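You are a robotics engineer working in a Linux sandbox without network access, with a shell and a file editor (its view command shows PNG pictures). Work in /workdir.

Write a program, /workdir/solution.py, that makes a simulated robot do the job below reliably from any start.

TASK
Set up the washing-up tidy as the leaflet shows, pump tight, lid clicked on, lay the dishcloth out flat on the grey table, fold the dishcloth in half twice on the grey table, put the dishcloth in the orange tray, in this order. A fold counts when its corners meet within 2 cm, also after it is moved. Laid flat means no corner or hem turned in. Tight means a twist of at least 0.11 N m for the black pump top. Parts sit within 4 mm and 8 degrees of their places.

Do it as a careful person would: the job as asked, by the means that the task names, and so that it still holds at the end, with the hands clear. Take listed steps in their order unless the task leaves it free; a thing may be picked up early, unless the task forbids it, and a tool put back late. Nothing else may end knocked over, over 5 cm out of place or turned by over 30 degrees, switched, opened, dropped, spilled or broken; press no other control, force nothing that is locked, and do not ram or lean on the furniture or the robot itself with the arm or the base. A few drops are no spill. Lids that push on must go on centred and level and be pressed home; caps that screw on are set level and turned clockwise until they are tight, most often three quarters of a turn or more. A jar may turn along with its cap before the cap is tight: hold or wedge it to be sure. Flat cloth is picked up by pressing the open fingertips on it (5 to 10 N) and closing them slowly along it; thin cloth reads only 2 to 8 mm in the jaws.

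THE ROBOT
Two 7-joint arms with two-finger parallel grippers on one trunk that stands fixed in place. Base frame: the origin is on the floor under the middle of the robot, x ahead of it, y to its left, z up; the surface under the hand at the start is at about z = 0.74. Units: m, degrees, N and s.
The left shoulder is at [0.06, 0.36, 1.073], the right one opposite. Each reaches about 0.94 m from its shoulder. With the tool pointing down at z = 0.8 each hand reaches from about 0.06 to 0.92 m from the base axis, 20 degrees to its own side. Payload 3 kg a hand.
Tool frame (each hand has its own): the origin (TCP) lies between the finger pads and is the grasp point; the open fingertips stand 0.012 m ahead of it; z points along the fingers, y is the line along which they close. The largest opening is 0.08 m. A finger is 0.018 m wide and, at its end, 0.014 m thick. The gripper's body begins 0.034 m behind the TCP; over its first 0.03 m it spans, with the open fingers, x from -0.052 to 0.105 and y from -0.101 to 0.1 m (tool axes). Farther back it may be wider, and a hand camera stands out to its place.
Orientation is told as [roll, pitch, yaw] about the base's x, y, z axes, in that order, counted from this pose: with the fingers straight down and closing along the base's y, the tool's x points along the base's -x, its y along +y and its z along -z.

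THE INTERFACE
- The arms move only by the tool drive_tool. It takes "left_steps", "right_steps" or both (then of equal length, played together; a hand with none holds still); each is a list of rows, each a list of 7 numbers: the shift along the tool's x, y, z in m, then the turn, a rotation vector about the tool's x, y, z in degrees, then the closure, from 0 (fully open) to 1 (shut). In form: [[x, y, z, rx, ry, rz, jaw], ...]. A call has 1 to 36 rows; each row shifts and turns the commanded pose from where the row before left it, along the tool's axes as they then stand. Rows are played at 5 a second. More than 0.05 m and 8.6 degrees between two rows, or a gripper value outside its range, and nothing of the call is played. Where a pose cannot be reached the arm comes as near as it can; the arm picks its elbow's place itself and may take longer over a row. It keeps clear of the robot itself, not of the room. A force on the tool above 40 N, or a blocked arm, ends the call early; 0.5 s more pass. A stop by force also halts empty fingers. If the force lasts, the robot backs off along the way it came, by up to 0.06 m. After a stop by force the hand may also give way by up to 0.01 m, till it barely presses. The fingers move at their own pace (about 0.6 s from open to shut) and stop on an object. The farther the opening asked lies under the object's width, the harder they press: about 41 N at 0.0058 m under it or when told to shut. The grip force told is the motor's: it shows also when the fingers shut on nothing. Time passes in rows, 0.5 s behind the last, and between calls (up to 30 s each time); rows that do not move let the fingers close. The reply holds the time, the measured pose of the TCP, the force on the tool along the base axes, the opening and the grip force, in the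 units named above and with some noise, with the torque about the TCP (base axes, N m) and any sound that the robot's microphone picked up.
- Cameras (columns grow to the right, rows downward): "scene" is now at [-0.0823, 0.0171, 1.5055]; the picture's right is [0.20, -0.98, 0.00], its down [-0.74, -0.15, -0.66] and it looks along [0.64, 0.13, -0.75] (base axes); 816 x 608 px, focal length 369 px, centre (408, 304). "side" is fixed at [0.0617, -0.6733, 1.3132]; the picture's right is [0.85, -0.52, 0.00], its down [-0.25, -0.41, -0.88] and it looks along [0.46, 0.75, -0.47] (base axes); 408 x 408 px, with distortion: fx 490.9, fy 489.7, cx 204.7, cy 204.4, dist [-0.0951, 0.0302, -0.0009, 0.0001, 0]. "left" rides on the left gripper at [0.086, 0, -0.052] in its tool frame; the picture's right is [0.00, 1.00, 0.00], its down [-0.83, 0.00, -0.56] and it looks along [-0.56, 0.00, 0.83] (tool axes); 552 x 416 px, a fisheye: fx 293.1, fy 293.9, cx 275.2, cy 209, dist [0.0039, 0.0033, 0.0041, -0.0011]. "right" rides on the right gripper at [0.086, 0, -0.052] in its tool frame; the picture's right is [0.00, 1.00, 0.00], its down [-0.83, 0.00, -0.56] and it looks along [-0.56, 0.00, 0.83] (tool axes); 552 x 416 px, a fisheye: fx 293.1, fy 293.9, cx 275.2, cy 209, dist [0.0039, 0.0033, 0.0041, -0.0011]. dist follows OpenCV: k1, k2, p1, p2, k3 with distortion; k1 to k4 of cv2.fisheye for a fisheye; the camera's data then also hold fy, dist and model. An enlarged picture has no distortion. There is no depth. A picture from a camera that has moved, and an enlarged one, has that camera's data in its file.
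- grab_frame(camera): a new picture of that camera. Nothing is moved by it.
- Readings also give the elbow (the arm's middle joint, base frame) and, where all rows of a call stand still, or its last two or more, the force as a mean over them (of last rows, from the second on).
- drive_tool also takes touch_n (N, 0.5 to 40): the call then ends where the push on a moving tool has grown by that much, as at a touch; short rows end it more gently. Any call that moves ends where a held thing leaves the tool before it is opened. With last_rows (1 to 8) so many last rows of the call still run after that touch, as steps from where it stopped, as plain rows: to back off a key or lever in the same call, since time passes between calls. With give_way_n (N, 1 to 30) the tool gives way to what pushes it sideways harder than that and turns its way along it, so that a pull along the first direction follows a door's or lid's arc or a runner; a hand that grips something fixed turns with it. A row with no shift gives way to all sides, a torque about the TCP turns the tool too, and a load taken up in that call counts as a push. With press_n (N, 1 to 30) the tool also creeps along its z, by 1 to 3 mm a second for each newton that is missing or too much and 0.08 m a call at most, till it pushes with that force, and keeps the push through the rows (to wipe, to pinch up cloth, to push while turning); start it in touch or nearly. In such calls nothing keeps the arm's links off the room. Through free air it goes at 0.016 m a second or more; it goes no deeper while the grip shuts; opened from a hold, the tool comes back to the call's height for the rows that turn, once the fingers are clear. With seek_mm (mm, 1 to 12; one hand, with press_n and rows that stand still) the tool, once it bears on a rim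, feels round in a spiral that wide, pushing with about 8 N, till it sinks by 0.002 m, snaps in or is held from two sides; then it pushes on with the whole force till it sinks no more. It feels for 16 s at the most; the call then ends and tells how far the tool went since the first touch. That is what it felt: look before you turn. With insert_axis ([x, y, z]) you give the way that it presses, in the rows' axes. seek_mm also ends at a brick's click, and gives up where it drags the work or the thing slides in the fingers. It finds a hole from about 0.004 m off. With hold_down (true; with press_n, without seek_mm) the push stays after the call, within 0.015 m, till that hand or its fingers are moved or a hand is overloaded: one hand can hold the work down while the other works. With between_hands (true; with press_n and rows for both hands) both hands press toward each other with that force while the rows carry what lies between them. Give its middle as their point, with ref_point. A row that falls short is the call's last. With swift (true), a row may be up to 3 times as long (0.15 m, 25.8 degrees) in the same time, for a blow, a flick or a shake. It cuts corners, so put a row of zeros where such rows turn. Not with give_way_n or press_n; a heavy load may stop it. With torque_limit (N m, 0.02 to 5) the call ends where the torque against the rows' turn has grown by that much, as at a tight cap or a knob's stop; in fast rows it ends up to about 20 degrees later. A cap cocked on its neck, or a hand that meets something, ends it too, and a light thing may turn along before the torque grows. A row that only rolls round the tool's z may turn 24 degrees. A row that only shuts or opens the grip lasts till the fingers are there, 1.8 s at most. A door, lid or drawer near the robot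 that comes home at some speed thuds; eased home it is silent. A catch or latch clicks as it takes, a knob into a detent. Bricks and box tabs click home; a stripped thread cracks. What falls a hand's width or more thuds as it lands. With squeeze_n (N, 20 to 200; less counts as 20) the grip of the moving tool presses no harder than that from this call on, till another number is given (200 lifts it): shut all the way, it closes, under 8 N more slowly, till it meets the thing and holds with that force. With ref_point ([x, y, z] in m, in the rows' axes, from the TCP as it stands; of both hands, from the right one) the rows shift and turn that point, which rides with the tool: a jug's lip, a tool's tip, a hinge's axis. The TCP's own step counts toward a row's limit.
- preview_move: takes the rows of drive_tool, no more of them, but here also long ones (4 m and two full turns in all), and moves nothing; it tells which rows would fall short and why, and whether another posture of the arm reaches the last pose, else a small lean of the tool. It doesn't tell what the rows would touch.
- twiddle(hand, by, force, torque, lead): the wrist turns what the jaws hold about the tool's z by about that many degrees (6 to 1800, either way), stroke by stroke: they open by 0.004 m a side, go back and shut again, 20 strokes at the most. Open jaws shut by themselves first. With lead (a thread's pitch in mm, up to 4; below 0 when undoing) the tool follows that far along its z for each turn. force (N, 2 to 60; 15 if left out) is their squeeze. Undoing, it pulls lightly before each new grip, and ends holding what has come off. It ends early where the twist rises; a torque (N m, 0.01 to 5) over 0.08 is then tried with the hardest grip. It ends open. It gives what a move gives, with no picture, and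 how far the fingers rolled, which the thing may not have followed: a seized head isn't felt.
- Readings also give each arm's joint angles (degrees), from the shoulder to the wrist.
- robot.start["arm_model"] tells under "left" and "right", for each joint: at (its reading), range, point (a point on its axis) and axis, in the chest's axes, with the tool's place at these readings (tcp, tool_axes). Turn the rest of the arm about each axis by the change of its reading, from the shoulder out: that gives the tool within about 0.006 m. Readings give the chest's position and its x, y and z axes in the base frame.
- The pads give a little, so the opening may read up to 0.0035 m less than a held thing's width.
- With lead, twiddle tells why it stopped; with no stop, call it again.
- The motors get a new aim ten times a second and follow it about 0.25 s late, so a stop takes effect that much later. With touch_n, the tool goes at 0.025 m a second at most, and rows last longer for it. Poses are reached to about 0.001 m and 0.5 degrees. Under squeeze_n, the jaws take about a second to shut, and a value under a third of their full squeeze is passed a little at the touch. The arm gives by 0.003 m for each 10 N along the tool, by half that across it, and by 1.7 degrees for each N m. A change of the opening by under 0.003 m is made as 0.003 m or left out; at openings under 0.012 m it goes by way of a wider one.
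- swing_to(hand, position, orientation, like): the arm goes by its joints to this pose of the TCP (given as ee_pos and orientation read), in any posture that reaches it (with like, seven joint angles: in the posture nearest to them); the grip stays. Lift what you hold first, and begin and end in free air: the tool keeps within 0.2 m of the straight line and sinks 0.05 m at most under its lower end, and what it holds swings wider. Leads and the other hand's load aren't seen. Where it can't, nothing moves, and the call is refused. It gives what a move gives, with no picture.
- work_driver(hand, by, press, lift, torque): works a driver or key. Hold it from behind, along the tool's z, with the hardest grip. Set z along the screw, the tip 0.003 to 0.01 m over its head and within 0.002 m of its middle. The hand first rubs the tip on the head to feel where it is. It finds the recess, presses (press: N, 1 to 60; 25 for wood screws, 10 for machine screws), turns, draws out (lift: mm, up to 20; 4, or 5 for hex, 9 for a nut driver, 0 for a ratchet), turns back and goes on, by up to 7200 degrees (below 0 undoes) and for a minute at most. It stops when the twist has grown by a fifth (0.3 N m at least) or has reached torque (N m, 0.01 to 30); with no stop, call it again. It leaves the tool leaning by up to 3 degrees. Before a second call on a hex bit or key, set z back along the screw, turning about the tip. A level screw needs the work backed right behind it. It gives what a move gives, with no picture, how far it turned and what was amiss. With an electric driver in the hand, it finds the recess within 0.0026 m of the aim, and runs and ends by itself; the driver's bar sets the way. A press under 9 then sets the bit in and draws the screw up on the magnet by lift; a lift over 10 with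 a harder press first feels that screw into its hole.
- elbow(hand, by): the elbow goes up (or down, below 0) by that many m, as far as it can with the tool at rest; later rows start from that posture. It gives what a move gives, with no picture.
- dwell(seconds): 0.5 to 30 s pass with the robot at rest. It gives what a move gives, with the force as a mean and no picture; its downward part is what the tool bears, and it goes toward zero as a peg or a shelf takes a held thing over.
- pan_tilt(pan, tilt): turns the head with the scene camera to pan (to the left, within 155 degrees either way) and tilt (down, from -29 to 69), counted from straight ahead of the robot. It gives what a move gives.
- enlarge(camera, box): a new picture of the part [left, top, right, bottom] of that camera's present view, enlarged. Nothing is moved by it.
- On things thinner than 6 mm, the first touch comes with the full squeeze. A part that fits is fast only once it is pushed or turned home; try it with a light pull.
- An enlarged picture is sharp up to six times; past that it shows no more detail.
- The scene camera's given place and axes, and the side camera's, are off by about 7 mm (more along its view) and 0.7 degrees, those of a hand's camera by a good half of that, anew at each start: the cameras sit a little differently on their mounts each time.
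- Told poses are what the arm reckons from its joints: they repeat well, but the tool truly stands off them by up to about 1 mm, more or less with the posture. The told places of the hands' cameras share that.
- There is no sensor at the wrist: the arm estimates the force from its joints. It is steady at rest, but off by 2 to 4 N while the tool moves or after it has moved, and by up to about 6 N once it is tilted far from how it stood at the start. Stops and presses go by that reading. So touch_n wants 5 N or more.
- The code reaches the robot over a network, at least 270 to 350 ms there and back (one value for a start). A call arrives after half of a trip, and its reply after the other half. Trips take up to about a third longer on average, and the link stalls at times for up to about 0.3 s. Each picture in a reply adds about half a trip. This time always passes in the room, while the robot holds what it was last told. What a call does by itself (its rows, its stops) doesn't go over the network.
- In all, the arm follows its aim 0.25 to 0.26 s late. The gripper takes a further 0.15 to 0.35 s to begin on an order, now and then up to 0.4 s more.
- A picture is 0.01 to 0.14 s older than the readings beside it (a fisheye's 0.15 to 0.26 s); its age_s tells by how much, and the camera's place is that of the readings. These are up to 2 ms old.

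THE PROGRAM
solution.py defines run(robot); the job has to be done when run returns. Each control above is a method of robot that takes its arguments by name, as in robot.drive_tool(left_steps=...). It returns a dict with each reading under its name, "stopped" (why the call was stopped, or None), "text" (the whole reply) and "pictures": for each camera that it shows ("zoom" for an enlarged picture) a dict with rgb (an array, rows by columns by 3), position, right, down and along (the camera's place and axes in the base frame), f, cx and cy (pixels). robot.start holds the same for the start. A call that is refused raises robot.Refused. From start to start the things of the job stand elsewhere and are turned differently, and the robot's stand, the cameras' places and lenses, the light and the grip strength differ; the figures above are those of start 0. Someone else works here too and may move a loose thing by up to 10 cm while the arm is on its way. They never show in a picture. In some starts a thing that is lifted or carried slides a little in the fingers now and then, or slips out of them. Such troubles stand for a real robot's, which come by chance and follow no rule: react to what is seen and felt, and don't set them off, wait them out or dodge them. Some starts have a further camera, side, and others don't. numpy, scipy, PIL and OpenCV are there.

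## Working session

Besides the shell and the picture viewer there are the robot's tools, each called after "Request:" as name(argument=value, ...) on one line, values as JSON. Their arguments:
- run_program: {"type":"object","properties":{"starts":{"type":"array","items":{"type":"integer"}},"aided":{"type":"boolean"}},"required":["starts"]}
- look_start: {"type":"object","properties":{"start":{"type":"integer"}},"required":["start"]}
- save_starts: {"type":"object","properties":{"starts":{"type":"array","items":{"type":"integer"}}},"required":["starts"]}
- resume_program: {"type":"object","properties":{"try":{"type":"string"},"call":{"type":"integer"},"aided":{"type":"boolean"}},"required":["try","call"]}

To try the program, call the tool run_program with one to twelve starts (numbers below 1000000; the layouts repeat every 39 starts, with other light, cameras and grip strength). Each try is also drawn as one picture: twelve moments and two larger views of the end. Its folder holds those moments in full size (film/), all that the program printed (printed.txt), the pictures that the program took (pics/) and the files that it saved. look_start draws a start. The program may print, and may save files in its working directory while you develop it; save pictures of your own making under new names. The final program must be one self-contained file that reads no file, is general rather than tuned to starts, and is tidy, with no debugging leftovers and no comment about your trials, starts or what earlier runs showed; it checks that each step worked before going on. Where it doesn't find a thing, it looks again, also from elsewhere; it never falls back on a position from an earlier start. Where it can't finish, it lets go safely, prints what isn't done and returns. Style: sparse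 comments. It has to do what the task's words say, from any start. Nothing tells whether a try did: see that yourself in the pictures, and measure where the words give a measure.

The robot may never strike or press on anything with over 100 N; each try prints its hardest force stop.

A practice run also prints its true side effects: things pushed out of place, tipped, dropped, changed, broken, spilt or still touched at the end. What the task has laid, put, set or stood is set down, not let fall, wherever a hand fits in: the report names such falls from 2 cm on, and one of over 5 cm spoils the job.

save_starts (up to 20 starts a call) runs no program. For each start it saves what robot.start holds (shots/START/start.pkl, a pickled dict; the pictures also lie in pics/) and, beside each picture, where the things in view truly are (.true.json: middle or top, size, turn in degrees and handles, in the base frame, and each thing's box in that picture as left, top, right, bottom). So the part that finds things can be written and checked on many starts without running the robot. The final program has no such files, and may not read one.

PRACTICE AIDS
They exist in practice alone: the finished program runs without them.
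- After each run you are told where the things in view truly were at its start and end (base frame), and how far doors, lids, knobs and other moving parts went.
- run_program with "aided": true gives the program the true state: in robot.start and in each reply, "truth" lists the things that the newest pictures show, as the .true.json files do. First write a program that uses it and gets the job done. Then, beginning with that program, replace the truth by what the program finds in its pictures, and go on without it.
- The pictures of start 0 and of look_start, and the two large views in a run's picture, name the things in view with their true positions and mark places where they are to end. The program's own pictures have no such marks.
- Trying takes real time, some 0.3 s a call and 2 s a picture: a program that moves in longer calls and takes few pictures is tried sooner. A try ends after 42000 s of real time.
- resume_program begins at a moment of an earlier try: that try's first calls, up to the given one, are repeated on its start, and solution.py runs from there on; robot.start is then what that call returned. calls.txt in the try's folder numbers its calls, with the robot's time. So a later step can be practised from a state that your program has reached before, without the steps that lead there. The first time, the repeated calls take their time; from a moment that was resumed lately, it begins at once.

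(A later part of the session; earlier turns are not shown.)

```bash
cd /workdir; cat src/d_parts.py
```

```text
# ---------------------------------------------------------------- seeing the parts

def hoop(radius, z, x=0.0, count=24):
    return radius * heading(np.arange(count) * 360 / count) + (x, 0, z)


def frame(length, width, z, count=40):
    square = hoop(1, 0, count=count)
    return square / np.abs(square).max(-1, keepdims=True) * (length / 2, width / 2, 0) + z * UP


def edge(bright, dark, weight=1.0):
    return [('contrast', bright, weight / 2), ('contrast', dark, -weight / 2)]


def rim(radius, z):
    return edge(hoop(radius, z, count=36), np.vstack([hoop(radius - 0.003, z), hoop(radius + 0.003, z)]), 1.5)


SIDES = (90, -90)


def flank(radius, low, high, angles=(145, 180, 215)):
    """Points on the upper side of a lying cylinder."""
    return np.array([radius * heading(a) + z * UP for a in angles for z in np.linspace(low, high, 7)])


# How each thing looks: (map, points in the thing's frame, weight).
LOOKS = {
    'base': [('wood', frame(0.206, 0.07, 0.022), 0.5), ('wood', frame(0.236, 0.1, 0.01), -0.3),
             *edge(*(np.vstack([hoop(r + side, 0.022, x) for x, r in WELLS.values()]) for side in (0.0013, -0.0013)))],
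    'bottle': [('red', hoop(0.019, 0.076), 0.5), ('dark', hoop(0.006, 0.0993), 0.3), *edge(hoop(0.0117, 0.0993), hoop(0.009, 0.0993))],
    'dish': [('cream', hoop(0.0265, 0.028), 0.3), ('wood', hoop(0.032, 0.028), -0.1), *rim(0.0265, 0.028)],
    'tin': [('cream', hoop(0.012, 0.075), -0.3), ('dark', hoop(0.012, 0.075), 0.2), *rim(0.0205, 0.075)],
    'lid': [('wood', hoop(0.02, 0.017), 0.7), ('wood', hoop(0.028, 0.012), -0.5), ('dark', hoop(0.008, 0.017), -0.5),
            *edge(hoop(0.0212, 0.017), hoop(0.0238, 0.017))],
    'brush': [('wood', np.vstack([hoop(0.019, 0.03), hoop(0.012, 0.058)]), 0.5), ('wood', hoop(0.031, 0.02), -0.3), ('red', hoop(0.012, 0.058), -0.5),
              *edge(hoop(0.0148, 0.058), hoop(0.0172, 0.058), 0.4)],
    'block': [('wood', frame(0.043, 0.043, 0.056), 0.7), ('wood', frame(0.064, 0.064, 0.04), -0.4), ('dark', hoop(0.0015, 0.056), 0.3),
              *edge(frame(0.0454, 0.0454, 0.056), frame(0.0506, 0.0506, 0.056))],
    'pump head': [('black', np.vstack([hoop(0.012, 0.054, count=8), hoop(0.012, 0.063, count=8), hoop(0.005, 0.086, count=6)]), 0.6),
                  ('black', lattice([0.016, 0.023, 0.03], [0], [0.086]), 0.15)],
    'tray': [('wood', frame(0.18, 0.23, 0.022), 1), ('wood', frame(0.21, 0.26, 0.012), -0.5), *edge(frame(0.187, 0.237, 0.022, 80), frame(0.193, 0.243, 0.022, 80), 0.5)],
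    'lying bottle': [('red', np.vstack([flank(0.025, 0.004, 0.076), flank(0.012, 0.09, 0.096)[::3]]), 0.6), ('red', flank(0.032, 0.004, 0.074, SIDES), -0.2),
                     ('red', flank(0.02, 0.09, 0.1, SIDES), -0.15)],
    'lying brush': [('wood', np.vstack([flank(0.022, 0.003, 0.03, (130, 180, 230)), flank(0.014, 0.042, 0.06)]), 0.6), ('red', flank(0.02, 0.003, 0.06), -0.4),
                    ('wood', np.vstack([flank(0.023, 0.04, 0.06, SIDES), flank(0.03, 0.003, 0.03, SIDES)]), -0.4)],
    'lying tin': [('wood', flank(0.022, 0.005, 0.07), -0.5), ('sharp', flank(0.022, 0.005, 0.07, SIDES), 0.4), ('sharp', flank(0.028, 0.005, 0.07, SIDES), -0.3),
                  ('sharp', np.vstack([flank(0.022, z, z, range(120, 241, 20))[::7] for z in (0, 0.075)]), 0.3),
                  ('sharp', np.vstack([flank(0.022, z, z, range(120, 241, 20))[::7] for z in (-0.006, 0.081)]), -0.3)]}
LOOKS['pump'] = LOOKS['pump head'] + [('contrast', lattice([0], [0], np.linspace(0.003, 0.035, 8)), 0.25)]
LOOKS.update({name + ' well': edge(hoop(r + 0.0013, 0.022, count=48), hoop(r - 0.0013, 0.022, count=48)) for name, (_, r) in WELLS.items()})
# Cylinders whose outlines show: (foot, axis, radius, length, weight), with a negative weight for a bright one.
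SHAPES = {'pump head': [((0, 0, 0.0503), UP, 0.0166, 0.0157, 0.5), ((0, 0, 0.081), UP, 0.0094, 0.0085, 0.35), ((0.008, 0, 0.0862), heading(0), 0.004, 0.0255, 0.45)]}
SHAPES['pump'] = SHAPES['pump head'] + [((0, 0, 0), UP, 0.003, 0.045, -0.4)]
# Turned parts as (height, radius), and the maps that tell their skylines: (map, distance outside the skyline, weight).
PROFILES = {'bottle': [(0, 0.025), (0.072, 0.025), (0.082, 0.021), (0.087, 0.0128), (0.0993, 0.0128)], 'tin': [(0, 0.022), (0.075, 0.022)],
            'brush': [(0, 0.0235), (0.022, 0.0213), (0.0225, 0.0227), (0.032, 0.0227), (0.038, 0.011), (0.05, 0.016), (0.058, 0.016), (0.064, 0.009)]}
SKYLINES = {'brush': [('wood', -0.001, 0.5), ('wood', 0.002, -0.5), ('sharp', 0, 0.2)], 'lying bottle': [('red', -0.002, 0.5), ('red', 0.002, -0.5), ('sharp', 0, 0.2)],
            'lying tin': [('sharp', 0, 0.7), ('sharp', 0.004, -0.4)]}
SKYLINES['lying brush'] = SKYLINES['brush']
YAW_STEPS = {'base': np.arange(0, 360, 4.0), 'block': np.arange(0, 90, 10.0), 'tray': np.arange(0, 180, 5.0)}
LEAST_FIT = {'base': 0.6, 'bottle': 0.8, 'dish': 0.6, 'tin': 0.55, 'lid': 0.6, 'block': 0.6, 'brush': 0.45, 'pump': 0.95, 'tray': 0.7,
             'pump head': 0.66, 'lying bottle': 0.7, 'lying brush': 0.6, 'lying tin': 0.55}


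def outline(eye, foot, axis, radius, low, high):
    """Points round a cylinder as it shows from `eye`, for many poses at once."""
    height = ((eye - foot) * axis).sum(-1, keepdims=True)
    near = eye - foot - height * axis
    graze = np.arccos(np.minimum(radius / norm(near), 1))[:, None]
    arc, line = np.linspace(-0.8, 0.8, int(2 + 500 * radius)), np.linspace(low, high, int(3 + 200 * (high - low)))[1:-1]
    ends = [np.where(facing, np.pi + (np.pi - graze) * arc, graze * arc) for facing in (height < low, height > high)]
    angles = np.hstack(ends + [side * graze * np.ones_like(line) for side in (1, -1)])[..., None]
    along = vec(np.full_like(arc, low), np.full_like(arc, high), line, line)[:, None]
    near, axis = unit(near)[:, None], axis[:, None]
    return foot[:, None] + along * axis + radius * (np.cos(angles) * near + np.sin(angles) * np.cross(axis, near))


def skyline(profile, eye, grown):
    """Where sight lines from `eye` graze a turned part that has grown by so much; all in the part's frame."""
    z, radius = np.transpose(profile) + [[0], [grown]]
    z[[0, -1]] += -grown, grown
    z = np.sort(z)
    points = np.vstack([hoop(np.interp(height, z, radius), height, count=60) for height in np.union1d(z, np.linspace(z[0], z[-1], 20))])
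    rays = points[:, None] + np.linspace(-0.05, 0.05, 40)[:, None] * unit(points - eye)[:, None]
    return points[(norm(rays[..., :2]) > np.interp(rays[..., 2], z, radius, 0, 0) - 0.0002).all(1)]


def shades(rgb):
    return np.log(cv2.GaussianBlur(rgb, (0, 0), 0.7) + 4)


class Sight(View):
    """A picture turned into maps of what its pixels look like; `grey` is the table's shade."""

    def __init__(self, picture, holder, mount, grey):
        super().__init__(picture, holder, mount)
        shade = shades(self.rgb) - grey
        red, _, blue = np.moveaxis(cv2.GaussianBlur(shade - shade[..., 1:2], (0, 0), 1), -1, 0)
        light, pixels = shade.mean(-1), self.focal[0] / (self.pos[2] - TABLE - 0.02)
        ramp = lambda value, low, high: np.clip((value - low) / (high - low), 0, 1).astype(np.float32)
        smooth = cv2.GaussianBlur(light, (0, 0), 0.0006 * pixels)
        around = np.minimum(cv2.morphologyEx(smooth, cv2.MORPH_CLOSE, np.ones((int(0.075 * pixels),) * 2, np.uint8)), 0)
        self.maps = {'light': light.astype(np.float32), 'wood': ramp(red - blue, 0.15, 0.3), 'red': ramp(red, 0.24, 0.32), 'dark': ramp(-light, 0.4, 0.8),
                     'cream': ramp(red - blue, 0.02, 0.1), 'black': ramp(around - light, 0.3, 0.7) * ramp(np.hypot(red, blue), 0.25, 0.12),
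                     'sharp': np.tanh(np.hypot(*np.gradient(smooth)) * 0.001 * pixels / 0.06).astype(np.float32),
                     'contrast': np.tanh((smooth - cv2.GaussianBlur(light, (0, 0), 0.003 * pixels)) / 0.1).astype(np.float32)}

    def match(self, name, pos, axes):
        """How well the thing would fit at each of these poses."""
        eye = (self.pos - pos[0]) @ axes[0]
        looks = LOOKS[name] + [(kind, skyline(PROFILES[name.split()[-1]], eye, grown), weight) for kind, grown, weight in SKYLINES.get(name, ())]
        looks = [(kind, points @ np.swapaxes(axes, -1, -2) + pos[:, None], weight) for kind, points, weight in looks]
        for foot, axis, radius, length, weight in SHAPES.get(name, ()):
            looks += edge(*(outline(self.pos, pos + axes @ foot, axes @ axis, radius + d, -d, length + d) for d in (0.0012, -0.0012)), weight)
        return sum(weight * self.sample(points, self.maps[kind]).mean(-1) for kind, points, weight in looks)


def scan(name, sights, centre, half, turns, taken=(), lift=0.0, slack=0.006):
    """The free pose on a grid that fits best, where each picture may be off by `slack`."""
    step = 0.002
    grid, planes, best = ground_grid(centre, half, step), {}, (-99, None)
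    barred = -9.0 * (clearance(taken, balls(grid.reshape(-1, 3) + 0.005 * UP)[:, None]) < 0.008).reshape(grid.shape[:2])
    size = 2 * int(max(norm(points).max() for _, points, _ in LOOKS[name]) / step) + 5
    for axes in turns:
        kernels = {}
        for kind, points, weight in LOOKS[name]:
            for x, y, z in points @ axes.T:
                kernel = kernels.setdefault((kind, round((z + lift) / 0.004) * 0.004), np.zeros((size, size), np.float32))
                kernel[size // 2 - round(x / step), size // 2 - round(y / step)] += weight / len(points)
        total = barred
        for n, sight in enumerate(sights):
            fit = 0
            for (kind, z), kernel in kernels.items():
                if (n, kind, z) not in planes:
                    planes[n, kind, z] = sight.sample(ground_grid(centre + z * UP, half + size // 2 * step, step), sight.maps[kind])
                fit = fit + cv2.matchTemplate(planes[n, kind, z], kernel, cv2.TM_CCORR)
            total = total + cv2.dilate(fit, disc(round(slack / step))) + 0.05 * fit
        if total.max() > best[0]:
            best = total.max(), Pose(grid[np.unravel_index(total.argmax(), total.shape)] + lift * UP, axes)
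    return best[1]


def settle(name, sights, pose, reach, turn=0.0):
    """The pose nearby that fits best, and how well it fits."""
    random, pivot = np.random.default_rng(0), COLLAR * UP * (name == 'pump') + 0.04 * UP * (name != 'pump' and lies(pose))
    name = guise(name, pose)
    spread, count = vec(reach, reach, turn), 500 if turn else 250
    tries = spread * random.uniform(-1, 1, (6 * count, 3))
    for _ in range(9):
        axes = spin(tries[:, 2:] * UP) @ pose.axes
        pos = on(pose, pivot) + tries * (1, 1, 0) - axes @ pivot
        fit = np.mean([sight.match(name, pos, axes) for sight in sights], 0)
        best, spread = tries[np.argsort(-fit)[:10]], spread * 0.6
        tries = np.vstack([best, np.repeat(best, count // 10, 0) + spread * random.normal(0, 0.25, (count, 3))])
    return Pose(pos[fit.argmax()], axes[fit.argmax()]), fit.max()


def lies(pose):
    return pose.axes[2, 2] < 0.7


def guise(name, pose):
    """The entry of LOOKS that suits the pose."""
    if name == 'pump':
        return name if lies(pose) else 'pump head'
    return 'lying ' + name if lies(pose) else name


def toppled(name, middle, yaw):
    """A round part on its side, with its top toward `yaw`."""
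    return Pose(at_height(middle, TABLE + ROUND[name][0][0]) - ROUND[name][-1][-1] / 2 * heading(yaw), spin(yaw * UP) @ spin([0, 90, 0]))


def lying(collar, yaw, side, tipped):
    """A pump with its head toward `yaw` and its spout to one side; it rests on its collar or has tipped onto its head."""
    tilt, roll, height = (107.3, 78, 0.0188) if tipped else (90, 66, 0.017)
    axes = spin(yaw * UP) @ spin([0, tilt, 0]) @ spin(side * roll * UP)
    return Pose(at_height(collar, TABLE + height) - COLLAR * axes[:, 2], axes)


def light_steps(sight, start, across, along):
    """Places on a line over the table top, and how the light rises there on most lines beside it."""
    places = start + np.arange(0, 0.3, 0.0005)[:, None] * across
    light = np.median(sight.sample(places[:, None] + np.linspace(0, 1, 60)[:, None] * along, sight.maps['light']), 1)
    return places, ndimage.gaussian_filter1d(light, 2, order=1)


class Eyes:
    """Finds things with the left hand's camera."""

    def __init__(self, body, room):
        self.body, self.room, self.hand = body, room, body.left
        self.mount, self.grey = np.zeros(6), None

    def look(self, wide=False):
        reply = self.body.call('grab_frame', camera='left') if wide else self.body.call('enlarge', camera='left', box=[110, 0, 440, 295])
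        picture = reply['pictures']['left' if wide else 'zoom']
        if self.grey is None:
            view = View(picture)
            self.grey = np.median(view.sample(ground_grid(vec(0.58, 0.22, TABLE), 0.12, 0.005), shades(view.rgb)), (0, 1))
        return Sight(picture, self.hand.axes, self.mount, self.grey)

    def visit(self, target, distance, leans=(0, 10, 20), yaws=np.arange(-180, 180, 15.0)):
        solids = self.room.solids()
        self.hand.other.park(solids)
        self.hand.swing(self.hand.stations(viewpoints(target, distance, leans, yaws), solids, self.hand.gap, 0.0), solids)
        return self.look()

    def explore(self):
        """Finds the table and all that is on it, and how the camera sits on its mount."""
        room = self.room
        first = self.visit(vec(0.48, 0.3, TABLE), 0.5, yaws=(0, -15, 15))
        self.find_edges(first)
        self.survey(calibrate=True)
        first.correct(self.mount)
        self.find_edges(first)
        self.find_tray()
        self.find_cloth(vec(room.front + 0.26, room.wall - 0.5, TABLE))

    def find_edges(self, sight):
        places, rise = light_steps(sight, vec(0.2, 0.05, TABLE), heading(0), vec(0, 0.45, 0))
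        steps = np.flatnonzero((rise > 0.035) & (rise == ndimage.maximum_filter1d(rise, 21)))
        if not len(steps):
            raise Trouble('the front edge of the table is not in view')
        self.room.front = places[steps[-1], 0]
        places, rise = light_steps(sight, vec(self.room.front + 0.02, 0.45, TABLE), heading(90), vec(0.25, 0, 0))
        self.room.wall = places[rise.argmin(), 1] + 0.01
        log('edges %.4f %.4f' % (self.room.front, self.room.wall))  #DEV

    def find_tray(self):
        room = self.room
        places = [vec(room.front + x, room.wall - y, TABLE) for x, y in ((0.24, 0.72), (0.42, 0.76), (0.2, 0.6))]
        places.insert(0, room.things['tray'].pos if 'tray' in room.things else places[0])
        for centre, yaw in zip(places, (-45, 0, -30, -60)):
            sight = self.visit(centre, 0.5, (0, 10, 20, 30, 40, 50), yaw + np.array([0, 15, -15, 30, -30]))
            pose, fit = settle('tray', [sight], scan('tray', [sight], centre, 0.2, spin(YAW_STEPS['tray'][:, None] * UP), slack=0.002), 0.006, 4)
            told('tray', pose, fit)  #DEV
            if fit > LEAST_FIT['tray']:
                room.things['tray'] = pose
                return pose
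        raise Trouble('the tray is not in view')

    def find_cloth(self, centre):
        room = self.room
        places = [centre] + [vec(room.front + x, room.wall - y, TABLE) for y in (0.55, 0.75, 0.3) for x in (0.3, 0.05)]
        for _ in range(8):
            centre = places.pop(0) if places else centre
            try:
                outline = Outline(self.visit(centre, 0.47, (0, 10, 20, 30)), centre)
            except Trouble:
                continue
            room.cloth = outline.spheres()
            told_cloth(outline)  #DEV
            if outline.whole:
                return outline
            places.insert(0, outline.centre)
        raise Trouble('cannot find the dishcloth')

    def survey(self, calibrate=False):
        """Finds the base and the parts that are not yet in it, from three sides."""
        room = self.room
        lost = [name for name in ('base', 'bottle', 'dish', 'tin', 'lid', 'block', 'brush', 'pump') if name not in room.fitted]
        for inset, yaws in ((0.25, (0, 80, -150)), (0.4, (-45, 45, -110)), (0.18, (-20, 110, -90))):
            centre, sights = vec(room.front + 0.23, room.wall - inset, TABLE), []
            for distance, leans, yaw in zip((0.5, 0.46, 0.46), ((0, 10, 20), (15, 5, 25), (10, 0, 20)), yaws):
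                try:
                    sights.append(self.visit(centre, distance, leans, yaw + np.array([0, 15, -15, 30, -30])))
                except Trouble:
                    continue
            if len(sights) < 1 + calibrate:
                continue
            wanted, lost = lost, self.find_parts(sights, lost, centre)
            if calibrate:
                self.calibrate(sights)
                self.find_parts(sights, [name for name in wanted if name not in lost])
                calibrate = False
            if not lost:
                return self.find_mouth()
        raise Trouble('cannot find the ' + ', '.join(lost))

    def find_mouth(self):
        """Looks at one end of the tin, if it lies, to tell its dark mouth from its bottom."""
        tin = self.room.things['tin']
        if lies(tin):
            middle, axis = on(tin, 0.0375 * UP), tin.axes[:, 2]
            sight = self.visit(middle, 0.3, (45, 35, 25), bearing(axis) + np.array([0, 15, -15, 180, 165, 195]))
            facing = bearing(axis * np.sign((sight.pos - middle) @ axis))
            light = sight.sample(on(toppled('tin', middle, facing), hoop(0.008, 0.075))[None], sight.maps['light']).mean()
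            log('   mouth light %.2f facing %.0f' % (light, facing))  #DEV
            self.room.things['tin'] = toppled('tin', middle, facing + 180 * (light > -0.45))

    def find_parts(self, sights, names, centre=None):
        """Searches round `centre`, or only refines what is known; gives the names of the things that do not show."""
        room, lost = self.room, []
        taken = [half_space(vec(room.front, 0, 0), vec(1, 0, 0)), half_space(vec(0, room.wall, 0), vec(0, -1, 0))]
        taken += [solid for name, pose in room.things.items() if name not in names + room.fitted for solid in solids_of(name, pose)]
        for name in names:
            if centre is None:
                guesses = [room.things[name]]
            elif name == 'pump':
                guesses = self.pump_guesses(sights, centre, taken, room.things['block'])
            else:
                guesses = [scan(name, sights, centre, 0.29, spin(YAW_STEPS.get(name, np.zeros(1))[:, None] * UP), taken)]
            if name == room.offered:
                guesses += [upright(room.seat(name) + high * UP, yaw) for high in (0, PARTS[name].rim)
                            for yaw in range(0, 360, 40 if name == 'pump' else 360)]
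            if name in room.lifted and 'lying ' + name in LOOKS:
                turns = [toppled(name, centre, yaw).axes for yaw in range(0, 360, 15)]
                leaflet = half_space(room.leaflet_foot() * AHEAD, -AHEAD)
                guesses.append(scan('lying ' + name, sights, centre, 0.31, turns, taken + [leaflet], ROUND[name][0][0], 0.004))
            found = [settle(name, sights, guess, 0.008, {'base': 4, 'block': 10, 'pump': 20}.get(name, 12 * lies(guess))) for guess in guesses]
            seated = [name != 'pump' and pose.pos[2] > TABLE + 0.003 and not lies(pose) for pose, _ in found]
            fits = [fit / LEAST_FIT[guise(name, pose)] / (1 - 0.3 * high) for (pose, fit), high in zip(found, seated)]
            if name in room.lifted: log('   guesses', [(guise(name, p), round(f, 2)) for p, f in found])  #DEV
            room.things[name] = found[np.argmax(fits)][0]
            told(name, room.things[name], max(fits))  #DEV
            if name == 'base':
                room.move_base(room.things[name])
            if max(fits) < 1:
                lost.append(name)
            else:
                taken += solids_of(name, room.things[name])
        return lost

    @staticmethod
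    def pump_guesses(sights, centre, taken, block):
        turns = [lying(centre, yaw, side, False).axes for yaw in range(0, 360, 15) for side in (1, -1)]
        rough = scan('pump', sights, centre, 0.31, turns, taken, 0.017, 0.004)
        return ([lying(on(rough, COLLAR * UP), bearing(rough.axes[:, 2]), side, tipped) for side in (1, -1) for tipped in (False, True)]
                + [upright(block.pos + 0.006 * UP, yaw) for yaw in range(0, 360, 40)])

    def calibrate(self, sights):
        """The mount for which all pictures agree on where the rims are."""
        things = self.room.things
        rims = {**{name + ' well': (upright(on(things['base'], (x, 0, 0))), 0.022) for name, (x, _) in WELLS.items()},
                **{name: (things[name], ROUND[name][-1][-1]) for name in ('bottle', 'dish', 'tin', 'lid')}}
        heights = np.array([TABLE + top for _, top in rims.values()])
        found = [[settle(name, [sight], pose, 0.012) for name, (pose, _) in rims.items()] for sight in sights]
        pixels = [sight.project(np.array([at_height(pose.pos, z) for (pose, _), z in zip(row, heights)])) for sight, row in zip(sights, found)]
        trust = np.array([[fit > LEAST_FIT.get(name, 0.4) for name, (_, fit) in zip(rims, row)] for row in found])[..., None] + 1e-6

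        def misfit(mount):
            for sight in sights:
                sight.correct(mount)
            places = np.array([sight.on_plane(p, heights)[:, :2] for sight, p in zip(sights, pixels)])
            spacing = (norm(places[:, 0] - places[:, 2]) - WELLS['tin'][0] + WELLS['bottle'][0]) * trust[:, 0, 0] * trust[:, 2, 0]
            return vec((trust * (places - (trust * places).sum(0) / trust.sum(0))).ravel() / 0.0004, spacing / 0.0002, mount / usual)

        usual = np.repeat([0.004, 0.4], 3)
        self.mount = least_squares(misfit, np.zeros(6), x_scale=usual, loss='soft_l1').x
        rest = misfit(self.mount)
        log('mount', self.mount * np.repeat([1000, 1], 3), 'rms %.2f' % np.sqrt(np.mean(rest ** 2)), 'trusted', trust.sum().round())  #DEV

    def confirm(self, name, pose, reach=0.012, turn=0.0, share=1.0, sights=None):
        """The thing's pose, if it is about where it is expected."""
        found, fit = settle(name, sights or [self.look(wide=True)], pose, reach, turn)
        told(name, found, fit, pose)  #DEV
        if fit < share * LEAST_FIT[guise(name, pose)] or norm(found.pos - pose.pos) > 2 * reach:
            raise Trouble(f'the {name} is not where it was')
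        return found
```

```bash
cd /workdir; cat src/f_tidy.py
```

```text
# ---------------------------------------------------------------- setting up the tidy

YAWS = np.arange(-180, 180, 10.0)
RISE = 0.12
# The widths by which a lying part can be held, and where along it.
WAISTS = {'bottle': {0.05: (0.012, 0.04, 0.066), 0.026: (0.092,)}, 'pump': {0.034: (COLLAR,)}, 'brush': {0.032: (0.05,), 0.047: (0.022,)},
          'tin': {0.044: (0.01, 0.038, 0.065)}}
PROBES = np.array(sorted((0.0013 * (i * heading(0) + j * heading(60)) for i, j in lattice(range(-4, 5), range(-4, 5))), key=lambda p: norm(p * (1, 1.3, 0))))[1:31]


def holder_of(name):
    return STACKED[name][0] if name in STACKED else 'base'


def tool_on(pose, grip):
    return Pose(on(pose, grip.pos), pose.axes @ grip.axes)


def grip_yaws(name, pose):
    if lies(pose):
        level = bearing(np.cross(UP, pose.axes[:, 2]) @ pose.axes) + 90
        return level, level + 180
    return YAWS[np.abs(wrap(YAWS, 180)) <= 40] if name == 'pump' else YAWS


class Tidy:
    """The left hand sets up the tidy. A grip is the tool's pose in the frame of the part."""

    def __init__(self, body, room, eyes):
        self.body, self.room, self.eyes, self.hand = body, room, eyes, body.left
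        self.origin, self.failures = None, 0

    def work(self):
        for name in PARTS:
            self.insist(self.fit, name)
            if name == 'pump':
                self.insist(self.screw_down)
        self.insist(self.click_lid)

    def insist(self, step, *arguments):
        for self.failures in range(6):
            try:
                return step(*arguments)
            except Trouble as trouble:
                log('TROUBLE', trouble)  #DEV
                self.withdraw()
                if self.failures == 5:
                    raise trouble
                self.eyes.survey()

    def withdraw(self):
        """Sets down what is held where it came from, lets go and lifts the hand."""
        hand = self.hand
        if self.origin:
            hand.set_gap(0)
        if self.origin and hand.gap > 0.003:
            hand.move(at_height(hand.pos, max(hand.pos[2], TABLE + 0.17)))
            hand.swing([self.origin], self.room.solids())
            self.lower(self.origin.pos, 0.01)
        self.let_go()
        hand.move(at_height(hand.pos, max(hand.pos[2], TABLE + 0.2)), step=0.02)

    def reach(self, pos, axes=None):
        if self.hand.move(pos, axes, touch_n=8)['stopped']:
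            raise Trouble('something is in the way')

    def lower(self, pos, slowly):
        """Goes down till the held part bears; gives how far above `pos` that is."""
        if not self.hand.move(pos + slowly * UP, touch_n=8)['stopped']:
            self.hand.move(pos - 0.006 * UP, touch_n=6, step=0.005)
        log('   short by %.4f' % (self.hand.pos[2] - pos[2]))  #DEV
        return self.hand.pos[2] - pos[2]

    def feel_in(self, pos, rim):
        """Tries places round `pos`, lifting in between so as to drag nothing, till the part goes into its seat."""
        hand = self.hand
        level = hand.pos[2]
        for offset in PROBES @ spin(bearing(hand.axes[:, 1]) * UP - 90 * UP).T:
            stops = [at_height(hand.aim.pos, level + 0.0025)] + [at_height(pos + offset, level + z) for z in (0.0025, 0.0025, 0, -0.0025, -0.005, -0.007)]
            self.body.play({hand: [(stop, hand.aim.axes, hand.jaw) for stop in stops]}, touch_n=6)
            if hand.pos[2] < level - min(0.4 * rim, 0.004):
                return self.lower(pos + offset, min(hand.pos[2] - pos[2], 0.004))
        return level - pos[2]

    def let_go(self):
        """Opens a little; at the height of the pump, wide enough to clear its spout."""
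        hand = self.hand
        hand.move(hand.pos + 0.0005 * UP)
        hand.set_gap(OPEN if hand.pos[2] > TABLE + 0.1 else min(hand.gap + 0.011, OPEN))
        self.origin, hand.load = None, np.zeros((0, 4))

    def picks(self, name, grips, width):
        pose = self.room.things[name]
        options = [(*tool_on(pose, grip), 0, grip) for grip in grips]
        return self.hand.stations(options, self.room.solids(name), width + 0.02, RISE, 0.0015, near=solids_of(name, pose))

    def puts(self, name, grip):
        room, holder, seat = self.room, holder_of(name), self.room.seat(name)
        options = [(*tool_on(upright(seat, yaw), grip), 0, grip) for yaw in YAWS]
        gap, rise = (OPEN, 0.09) if name == 'pump' else (PARTS[name].width + 0.008, TABLE + 0.12 - seat[2])
        return self.hand.stations(options, room.solids(name, holder), gap, rise, 0.0015, near=solids_of(holder, room.things[holder]))

    def plan(self, name):
        """Stations at the part with a grip that also serves at its seat, and how awkward the best is."""
        pose, part, best = self.room.things[name], PARTS[name], (99, None)
        for rank, lean in enumerate((45, 55, 35, 65) if lies(pose) else (0, 10, 20, 30, 40, 50, 60)):
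            for pitch, height in lattice(list({lean, -lean}), part.grips):
                extra = rank + 30 * (height - part.grips[0])
                if extra + 0.5 > best[0]:
                    continue
                if name in ('dish', 'lid', 'pump') and not lies(pose):
                    height += 0.009 * np.sin(np.radians(lean)) + 0.004 * (name == 'pump')
                picks = self.picks(name, [Pose(height * UP, tool_axes(yaw, pitch)) for yaw in grip_yaws(name, pose)], part.width)
                puts = picks and self.puts(name, picks[0].tag)
                if puts and extra + picks[0].cost + puts[0].cost < best[0]:
                    best = extra + picks[0].cost + puts[0].cost, picks
                    log('PLAN', name, round(best[0], 1), pitch, round(height, 4), 'room %.4f %.4f' % (picks[0].room, puts[0].room))  #DEV
        return best

    def pick(self, name, stations, width):
        hand, room = self.hand, self.room
        if not stations:
            raise Trouble(f'the {name} cannot be reached')
        hand.set_gap(width + 0.02)
        station = hand.swing(stations, room.solids())
        self.reach(station.pos + 0.07 * UP)
        grip = station.tag
        pos, axes = tool_on(self.eyes.confirm(name, room.things[name], turn=10 * (name == 'pump' or lies(room.things[name]))), grip)
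        hand.move(pos + 0.06 * UP, axes)
        self.reach(pos)
        hand.set_gap(0)
        log('   gap', hand.gap)  #DEV
        if abs(hand.gap + 0.0013 - width) > 0.0035:
            raise Trouble(f'the grip on the {name} has missed')
        self.origin = station._replace(pos=pos, axes=axes, above=pos + RISE * UP)
        hand.load = spheres_of(name, Pose(-grip.pos @ grip.axes, grip.axes.T))
        del room.things[name]
        room.lifted.add(name)
        if hand.move(pos + RISE * UP, step=0.02)['stopped'] or hand.gap < width - 0.008:
            raise Trouble(f'the {name} has slipped')
        return grip

    def fit(self, name):
        hand, room, part = self.hand, self.room, PARTS[name]
        if norm(room.things[name].pos - room.seat(name)) < 0.004:
            return room.fitted.append(name)
        cost, stations = self.plan(name)
        if lies(room.things[name]) and cost > 8 + 3 * self.failures:
            self.lay_free(name)
            cost, stations = self.plan(name)
        level = None if name == 'pump' or lies(room.things[name]) else 12
        grip = self.pick(name, stations, part.width)
        station = hand.swing(self.puts(name, grip), room.solids(), level)
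        if hand.gap < part.width - 0.008:
            raise Trouble(f'the {name} has slipped')
        seat = self.find_seat(name)
        pos, room.offered, self.body.heard = seat + grip.pos, name, ''
        hand.move(at_height(pos, hand.aim.pos[2]))
        short = self.lower(pos, part.rim + 0.006)
        if 0.55 * part.rim < short < part.rim + 0.008:
            short = self.feel_in(pos, part.rim)
        if short > 0.55 * part.rim:
            raise Trouble(f'the {name} does not go into its place')
        if name in ('pump', 'lid'):
            hand.press(*((8, 5) if name == 'pump' else (21, 10)))
        self.let_go()
        room.things[name] = upright(at_height(hand.pos, seat[2]), bearing((hand.axes @ grip.axes.T)[:, 0]))
        hand.move(at_height(hand.pos, station.above[2]))
        self.eyes.confirm(name, room.things[name], 0.004, 15 * (name == 'pump'), 0.6)
        room.fitted.append(name)

    def find_seat(self, name):
        room, holder, sights = self.room, holder_of(name), [self.eyes.look(wide=True)]
        if holder != 'base':
            seen = self.eyes.confirm(holder, room.things[holder], share=0.7, sights=sights)
            if name != 'pump' or norm(seen.pos - room.things[holder].pos) > 0.005:
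                room.things[holder] = seen
            return room.seat(name)
        room.move_base(self.eyes.confirm('base', room.things['base'], turn=5, share=0.7, sights=sights))
        well, fit = settle(name + ' well', sights, upright(at_height(room.seat(name), TABLE)), 0.002)
        told(name + ' well', well, fit, upright(at_height(room.seat(name), TABLE)))  #DEV
        return well.pos + WELL_FLOOR * UP if fit > 0.35 else room.seat(name)

    def lay_free(self, name):
        """A lying part that cannot be taken as needed is taken in any other way and laid down in the open."""
        hand, room, part, pose = self.hand, self.room, PARTS[name], self.room.things[name]
        tops = heading(bearing(UP @ pose.axes) + np.arange(-30, 31, 15))
        holds = {width: [Pose(z * UP + 0.004 * top, tool_axes(bearing(top) + flip, pitch)) for z in heights for top in tops for flip in (0, 180)
                         for pitch in range(-120, 121, 15)] for width, heights in WAISTS[name].items()}
        if name == 'pump':
            sides = [(side, axis) for side in tops for axis in (UP, -UP)]
            holds[0.04] = [Pose(0.07 * UP + 0.0165 * side + shift * np.cross(side, UP), np.c_[np.cross(side, axis), axis, -side])
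                           for side, axis in sides for shift in (0, 0.005, -0.005)]
            holds[0.006] = [Pose(z * UP + 0.003 * side, spin(pitch * np.cross(side, UP)) @ np.c_[axis, np.cross(axis, side), -side])
                            for side, axis in sides for z in (0.03, 0.015) for pitch in (0, 17, -17, 35)]
        choices = [(self.picks(name, [g for g in grips if (pose.axes @ g.axes)[2, 2] < -0.75], width), width) for width, grips in holds.items()]
        stations, width = min(choices, key=lambda c: c[0][0].cost + 2 * (c[1] < 0.01) if c[0] else 99)
        grip = self.pick(name, stations, width)
        solids = room.solids()[1:]
        spots = lattice(room.front + np.arange(0.09, 0.33, 0.035), room.wall - np.arange(0.13, 0.5, 0.04), np.arange(0, 360, 30))
        places = [lying(spot, spot[2], np.sign(pose.axes[2, 1]), False) if name == 'pump' else toppled(name, spot, spot[2]) for spot in spots]
        again = [(*tool_on(place, Pose(part.grips[0] * UP, tool_axes(yaw, pitch))), 0, place) for place in places
                 if clearance(solids, spheres_of(name, place)) > 0.015 for yaw in grip_yaws(name, place) for pitch in (45, -45)]
        again = hand.stations(again, room.solids(), part.width + 0.02, RISE, 0.0015, keep=150) if again else []
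        options = [(*tool_on(s.tag, grip), s.cost + crowding(clearance(solids, spheres_of(name, s.tag)) / 4), grip) for s in again]
        station = hand.swing(hand.stations(options, solids, width + 0.015, RISE) if options else [], room.solids())
        log('PLAN relay', width, station.pos, round(station.cost, 1))  #DEV
        self.lower(station.pos, 0.008)
        self.let_go()
        hand.move(station.above)
        self.eyes.survey()

    def plan_strokes(self):
        """Stations at the pump from which the hand can turn it clockwise by a quarter turn."""
        hand, room = self.hand, self.room
        pos = room.things['pump'].pos + 0.065 * UP
        solids, best = room.solids('pump', 'bottle'), (99, None)
        turns = spin(np.r_[0:-91:-10][:, None] * UP)[:, None]
        for rank, pitch in enumerate((0, 15, -15, 30, -30)):
            stations = best[0] > rank + 1 and hand.stations([(pos, tool_axes(yaw, pitch), 0, None) for yaw in YAWS], solids, OPEN, 0.07)
            if not stations:
                continue
            axes = turns @ np.array([s.axes for s in stations])
            q, fine = hand.chain.follow(np.array([s.q for s in stations]), np.broadcast_to(pos, axes.shape[:-1]), axes)
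            space = np.minimum(clearance(solids, carried(np.vstack([PALM, finger_spheres(OPEN)]), pos, axes)), clearance(solids, hand.chain.spheres(q)) / 2).min(0)
            cost = (np.array([s.cost for s in stations]) + rank + crowding(space) + 99 * ((space < 0.002) | ~fine.all(0))
                    + np.maximum(15 - hand.chain.leeway(q).min(0), 0) / 5 + np.maximum(45 - q[..., 3].min(0), 0) / 10)
            if cost.min() < best[0]:
                best = cost.min(), [stations[i] for i in np.argsort(cost) if cost[i] < 99]
                log('PLAN strokes', round(best[0], 1), pitch, round(bearing(-best[1][0].axes[:, 0])))  #DEV
        if not best[1]:
            raise Trouble('there is no room to turn the pump')
        return best[1]

    def stroke(self, station, most, force=0, parts=1):
        """Grips the collar clear of the spout and turns it clockwise by up to `most`; gives the angle and the mean twist."""
        hand, pump = self.hand, self.room.things['pump']
        grip, notch = at_height(pump.pos, station.pos[2]), 2.5
        knuckles = balls(lattice([-0.009, 0, 0.009], [-0.029, 0.029], [-0.012, -0.018, -0.024]), 0.004)
        fingers = np.vstack([finger_spheres(gap) for gap in (0.034, 0.046, 0.058)] + [knuckles, PALM])
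        free = clearance(solids_of('pump', pump)[-1:], carried(fingers, grip, spin(np.arange(0, 360, notch)[:, None] * UP) @ station.axes)) > 0.001
        late = lambda turned: next((n for n in range(36) if free[turned - n]), 99)
        most = max(round(most / notch), 1)
        if late(0) > 36:
            raise Trouble('the spout is in the way')
        turn = notch * max(range(1, min(36 - late(0), most) + 1), key=lambda n: 1.01 * n - late(n) * (n < most))
        way = hand.path(grip + 0.012 * UP, spin(-notch * late(0) * UP) @ station.axes, turn=8.4)
        self.body.play({hand: way + hand.path(grip, start=way[-1])})
        hand.set_gap(0)
        if not 0.03 < hand.gap < 0.0345:
            raise Trouble('the grip on the pump has missed')
        rest, twists = hand.force[2], []
        for _ in range(3 if force > 15 else force > 0):
            if hand.force[2] - rest < force - 2:
                hand.move(hand.aim.pos - GIVE * (force - hand.force[2] + rest) * UP, count=2)
        for _ in range(parts):
            if hand.move(axes=spin(-turn / parts * UP) @ hand.aim.axes, turn=8.4)['stopped']:
                raise Trouble('the pump jams')
            twists.append(hand.torque[2])
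        log('   stroke late %.0f turn %.0f force %.0f twist %.2f z %.4f' % (notch * late(0), turn, hand.force[2], np.mean(twists), hand.pos[2]))  #DEV
        self.room.things['pump'] = Pose(pump.pos, spin(-turn * UP) @ pump.axes)
        self.body.play({hand: [(grip, hand.aim.axes, 1), (grip, hand.aim.axes, 0)]})
        return turn, np.mean(twists)

    def find_pump(self, station, screwed=0.0):
        """Looks at the pump on the bottle; gives how far its spout is anticlockwise of where the leaflet shows it."""
        room, sights = self.room, []
        self.hand.move(station.above)
        for turn in (-80, 0):
            self.hand.move(station.above, spin(turn * UP) @ station.axes, turn=8.4)
            sights.append(self.eyes.look(wide=True))
        known = room.things['pump']
        seen = self.eyes.confirm('pump', Pose(known.pos - screwed * UP, known.axes), 0.005, 60, sights=sights)
        pump = Pose(known.pos if norm(seen.pos[:2] - known.pos[:2]) < 0.004 else seen.pos + screwed * UP, seen.axes)
        room.things['base'] = self.eyes.confirm('base', room.things['base'], turn=8, share=0.5, sights=sights)
        room.things.update(pump=pump, bottle=upright(at_height(pump.pos, TABLE + WELL_FLOOR)))
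        return wrap(bearing(pump.axes[:, 0]) - bearing(room.things['base'].axes[:, 0]) + 90)

    def screw_down(self):
        """Pressed into its well, the bottle holds against the twist; unpressed, it turns along till the spout points right."""
        self.hand.set_gap(OPEN)
        station = self.hand.swing(self.plan_strokes(), self.room.solids())
        self.find_pump(station)
        turned = 0
        while turned < 600:
            turned += self.stroke(station, 90, 10 if turned < 400 else 22)[0]
        for force in (30, 31, 32):
            twist = self.stroke(station, 45, force, 6)[1] - self.stroke(station, 45, 0, 6)[1]
            log('   twist %.2f' % twist)  #DEV
            if twist > 0.12:
                break
        for _ in range(4):
            rest = self.find_pump(station, 0.004)
            log('   spout off %.0f' % rest)  #DEV
            if abs(rest) < 5:
                break
            rest = rest % 360 - 14 * (rest % 360 > 40)
            while rest > 1.5:
                rest -= self.stroke(station, rest)[0]

    def click_lid(self):
        hand, room = self.hand, self.room
        for force in (30, 35):
            if 'snap' in self.body.heard:
                return
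            hand.set_gap(0.012)
            options = [(room.things['lid'].pos + 0.029 * UP, tool_axes(yaw, pitch), abs(pitch) / 10, None) for yaw in YAWS for pitch in (0, 15, -15, 30, -30)]
            station = hand.swing(hand.stations(options, room.solids('lid', 'tin'), 0.012, 0.07), room.solids())
            lid = self.eyes.confirm('lid', room.things['lid'], share=0.6)
            self.lower(lid.pos + 0.029 * UP, 0.01)
            hand.press(force, 12)
            hand.move(station.above)
```

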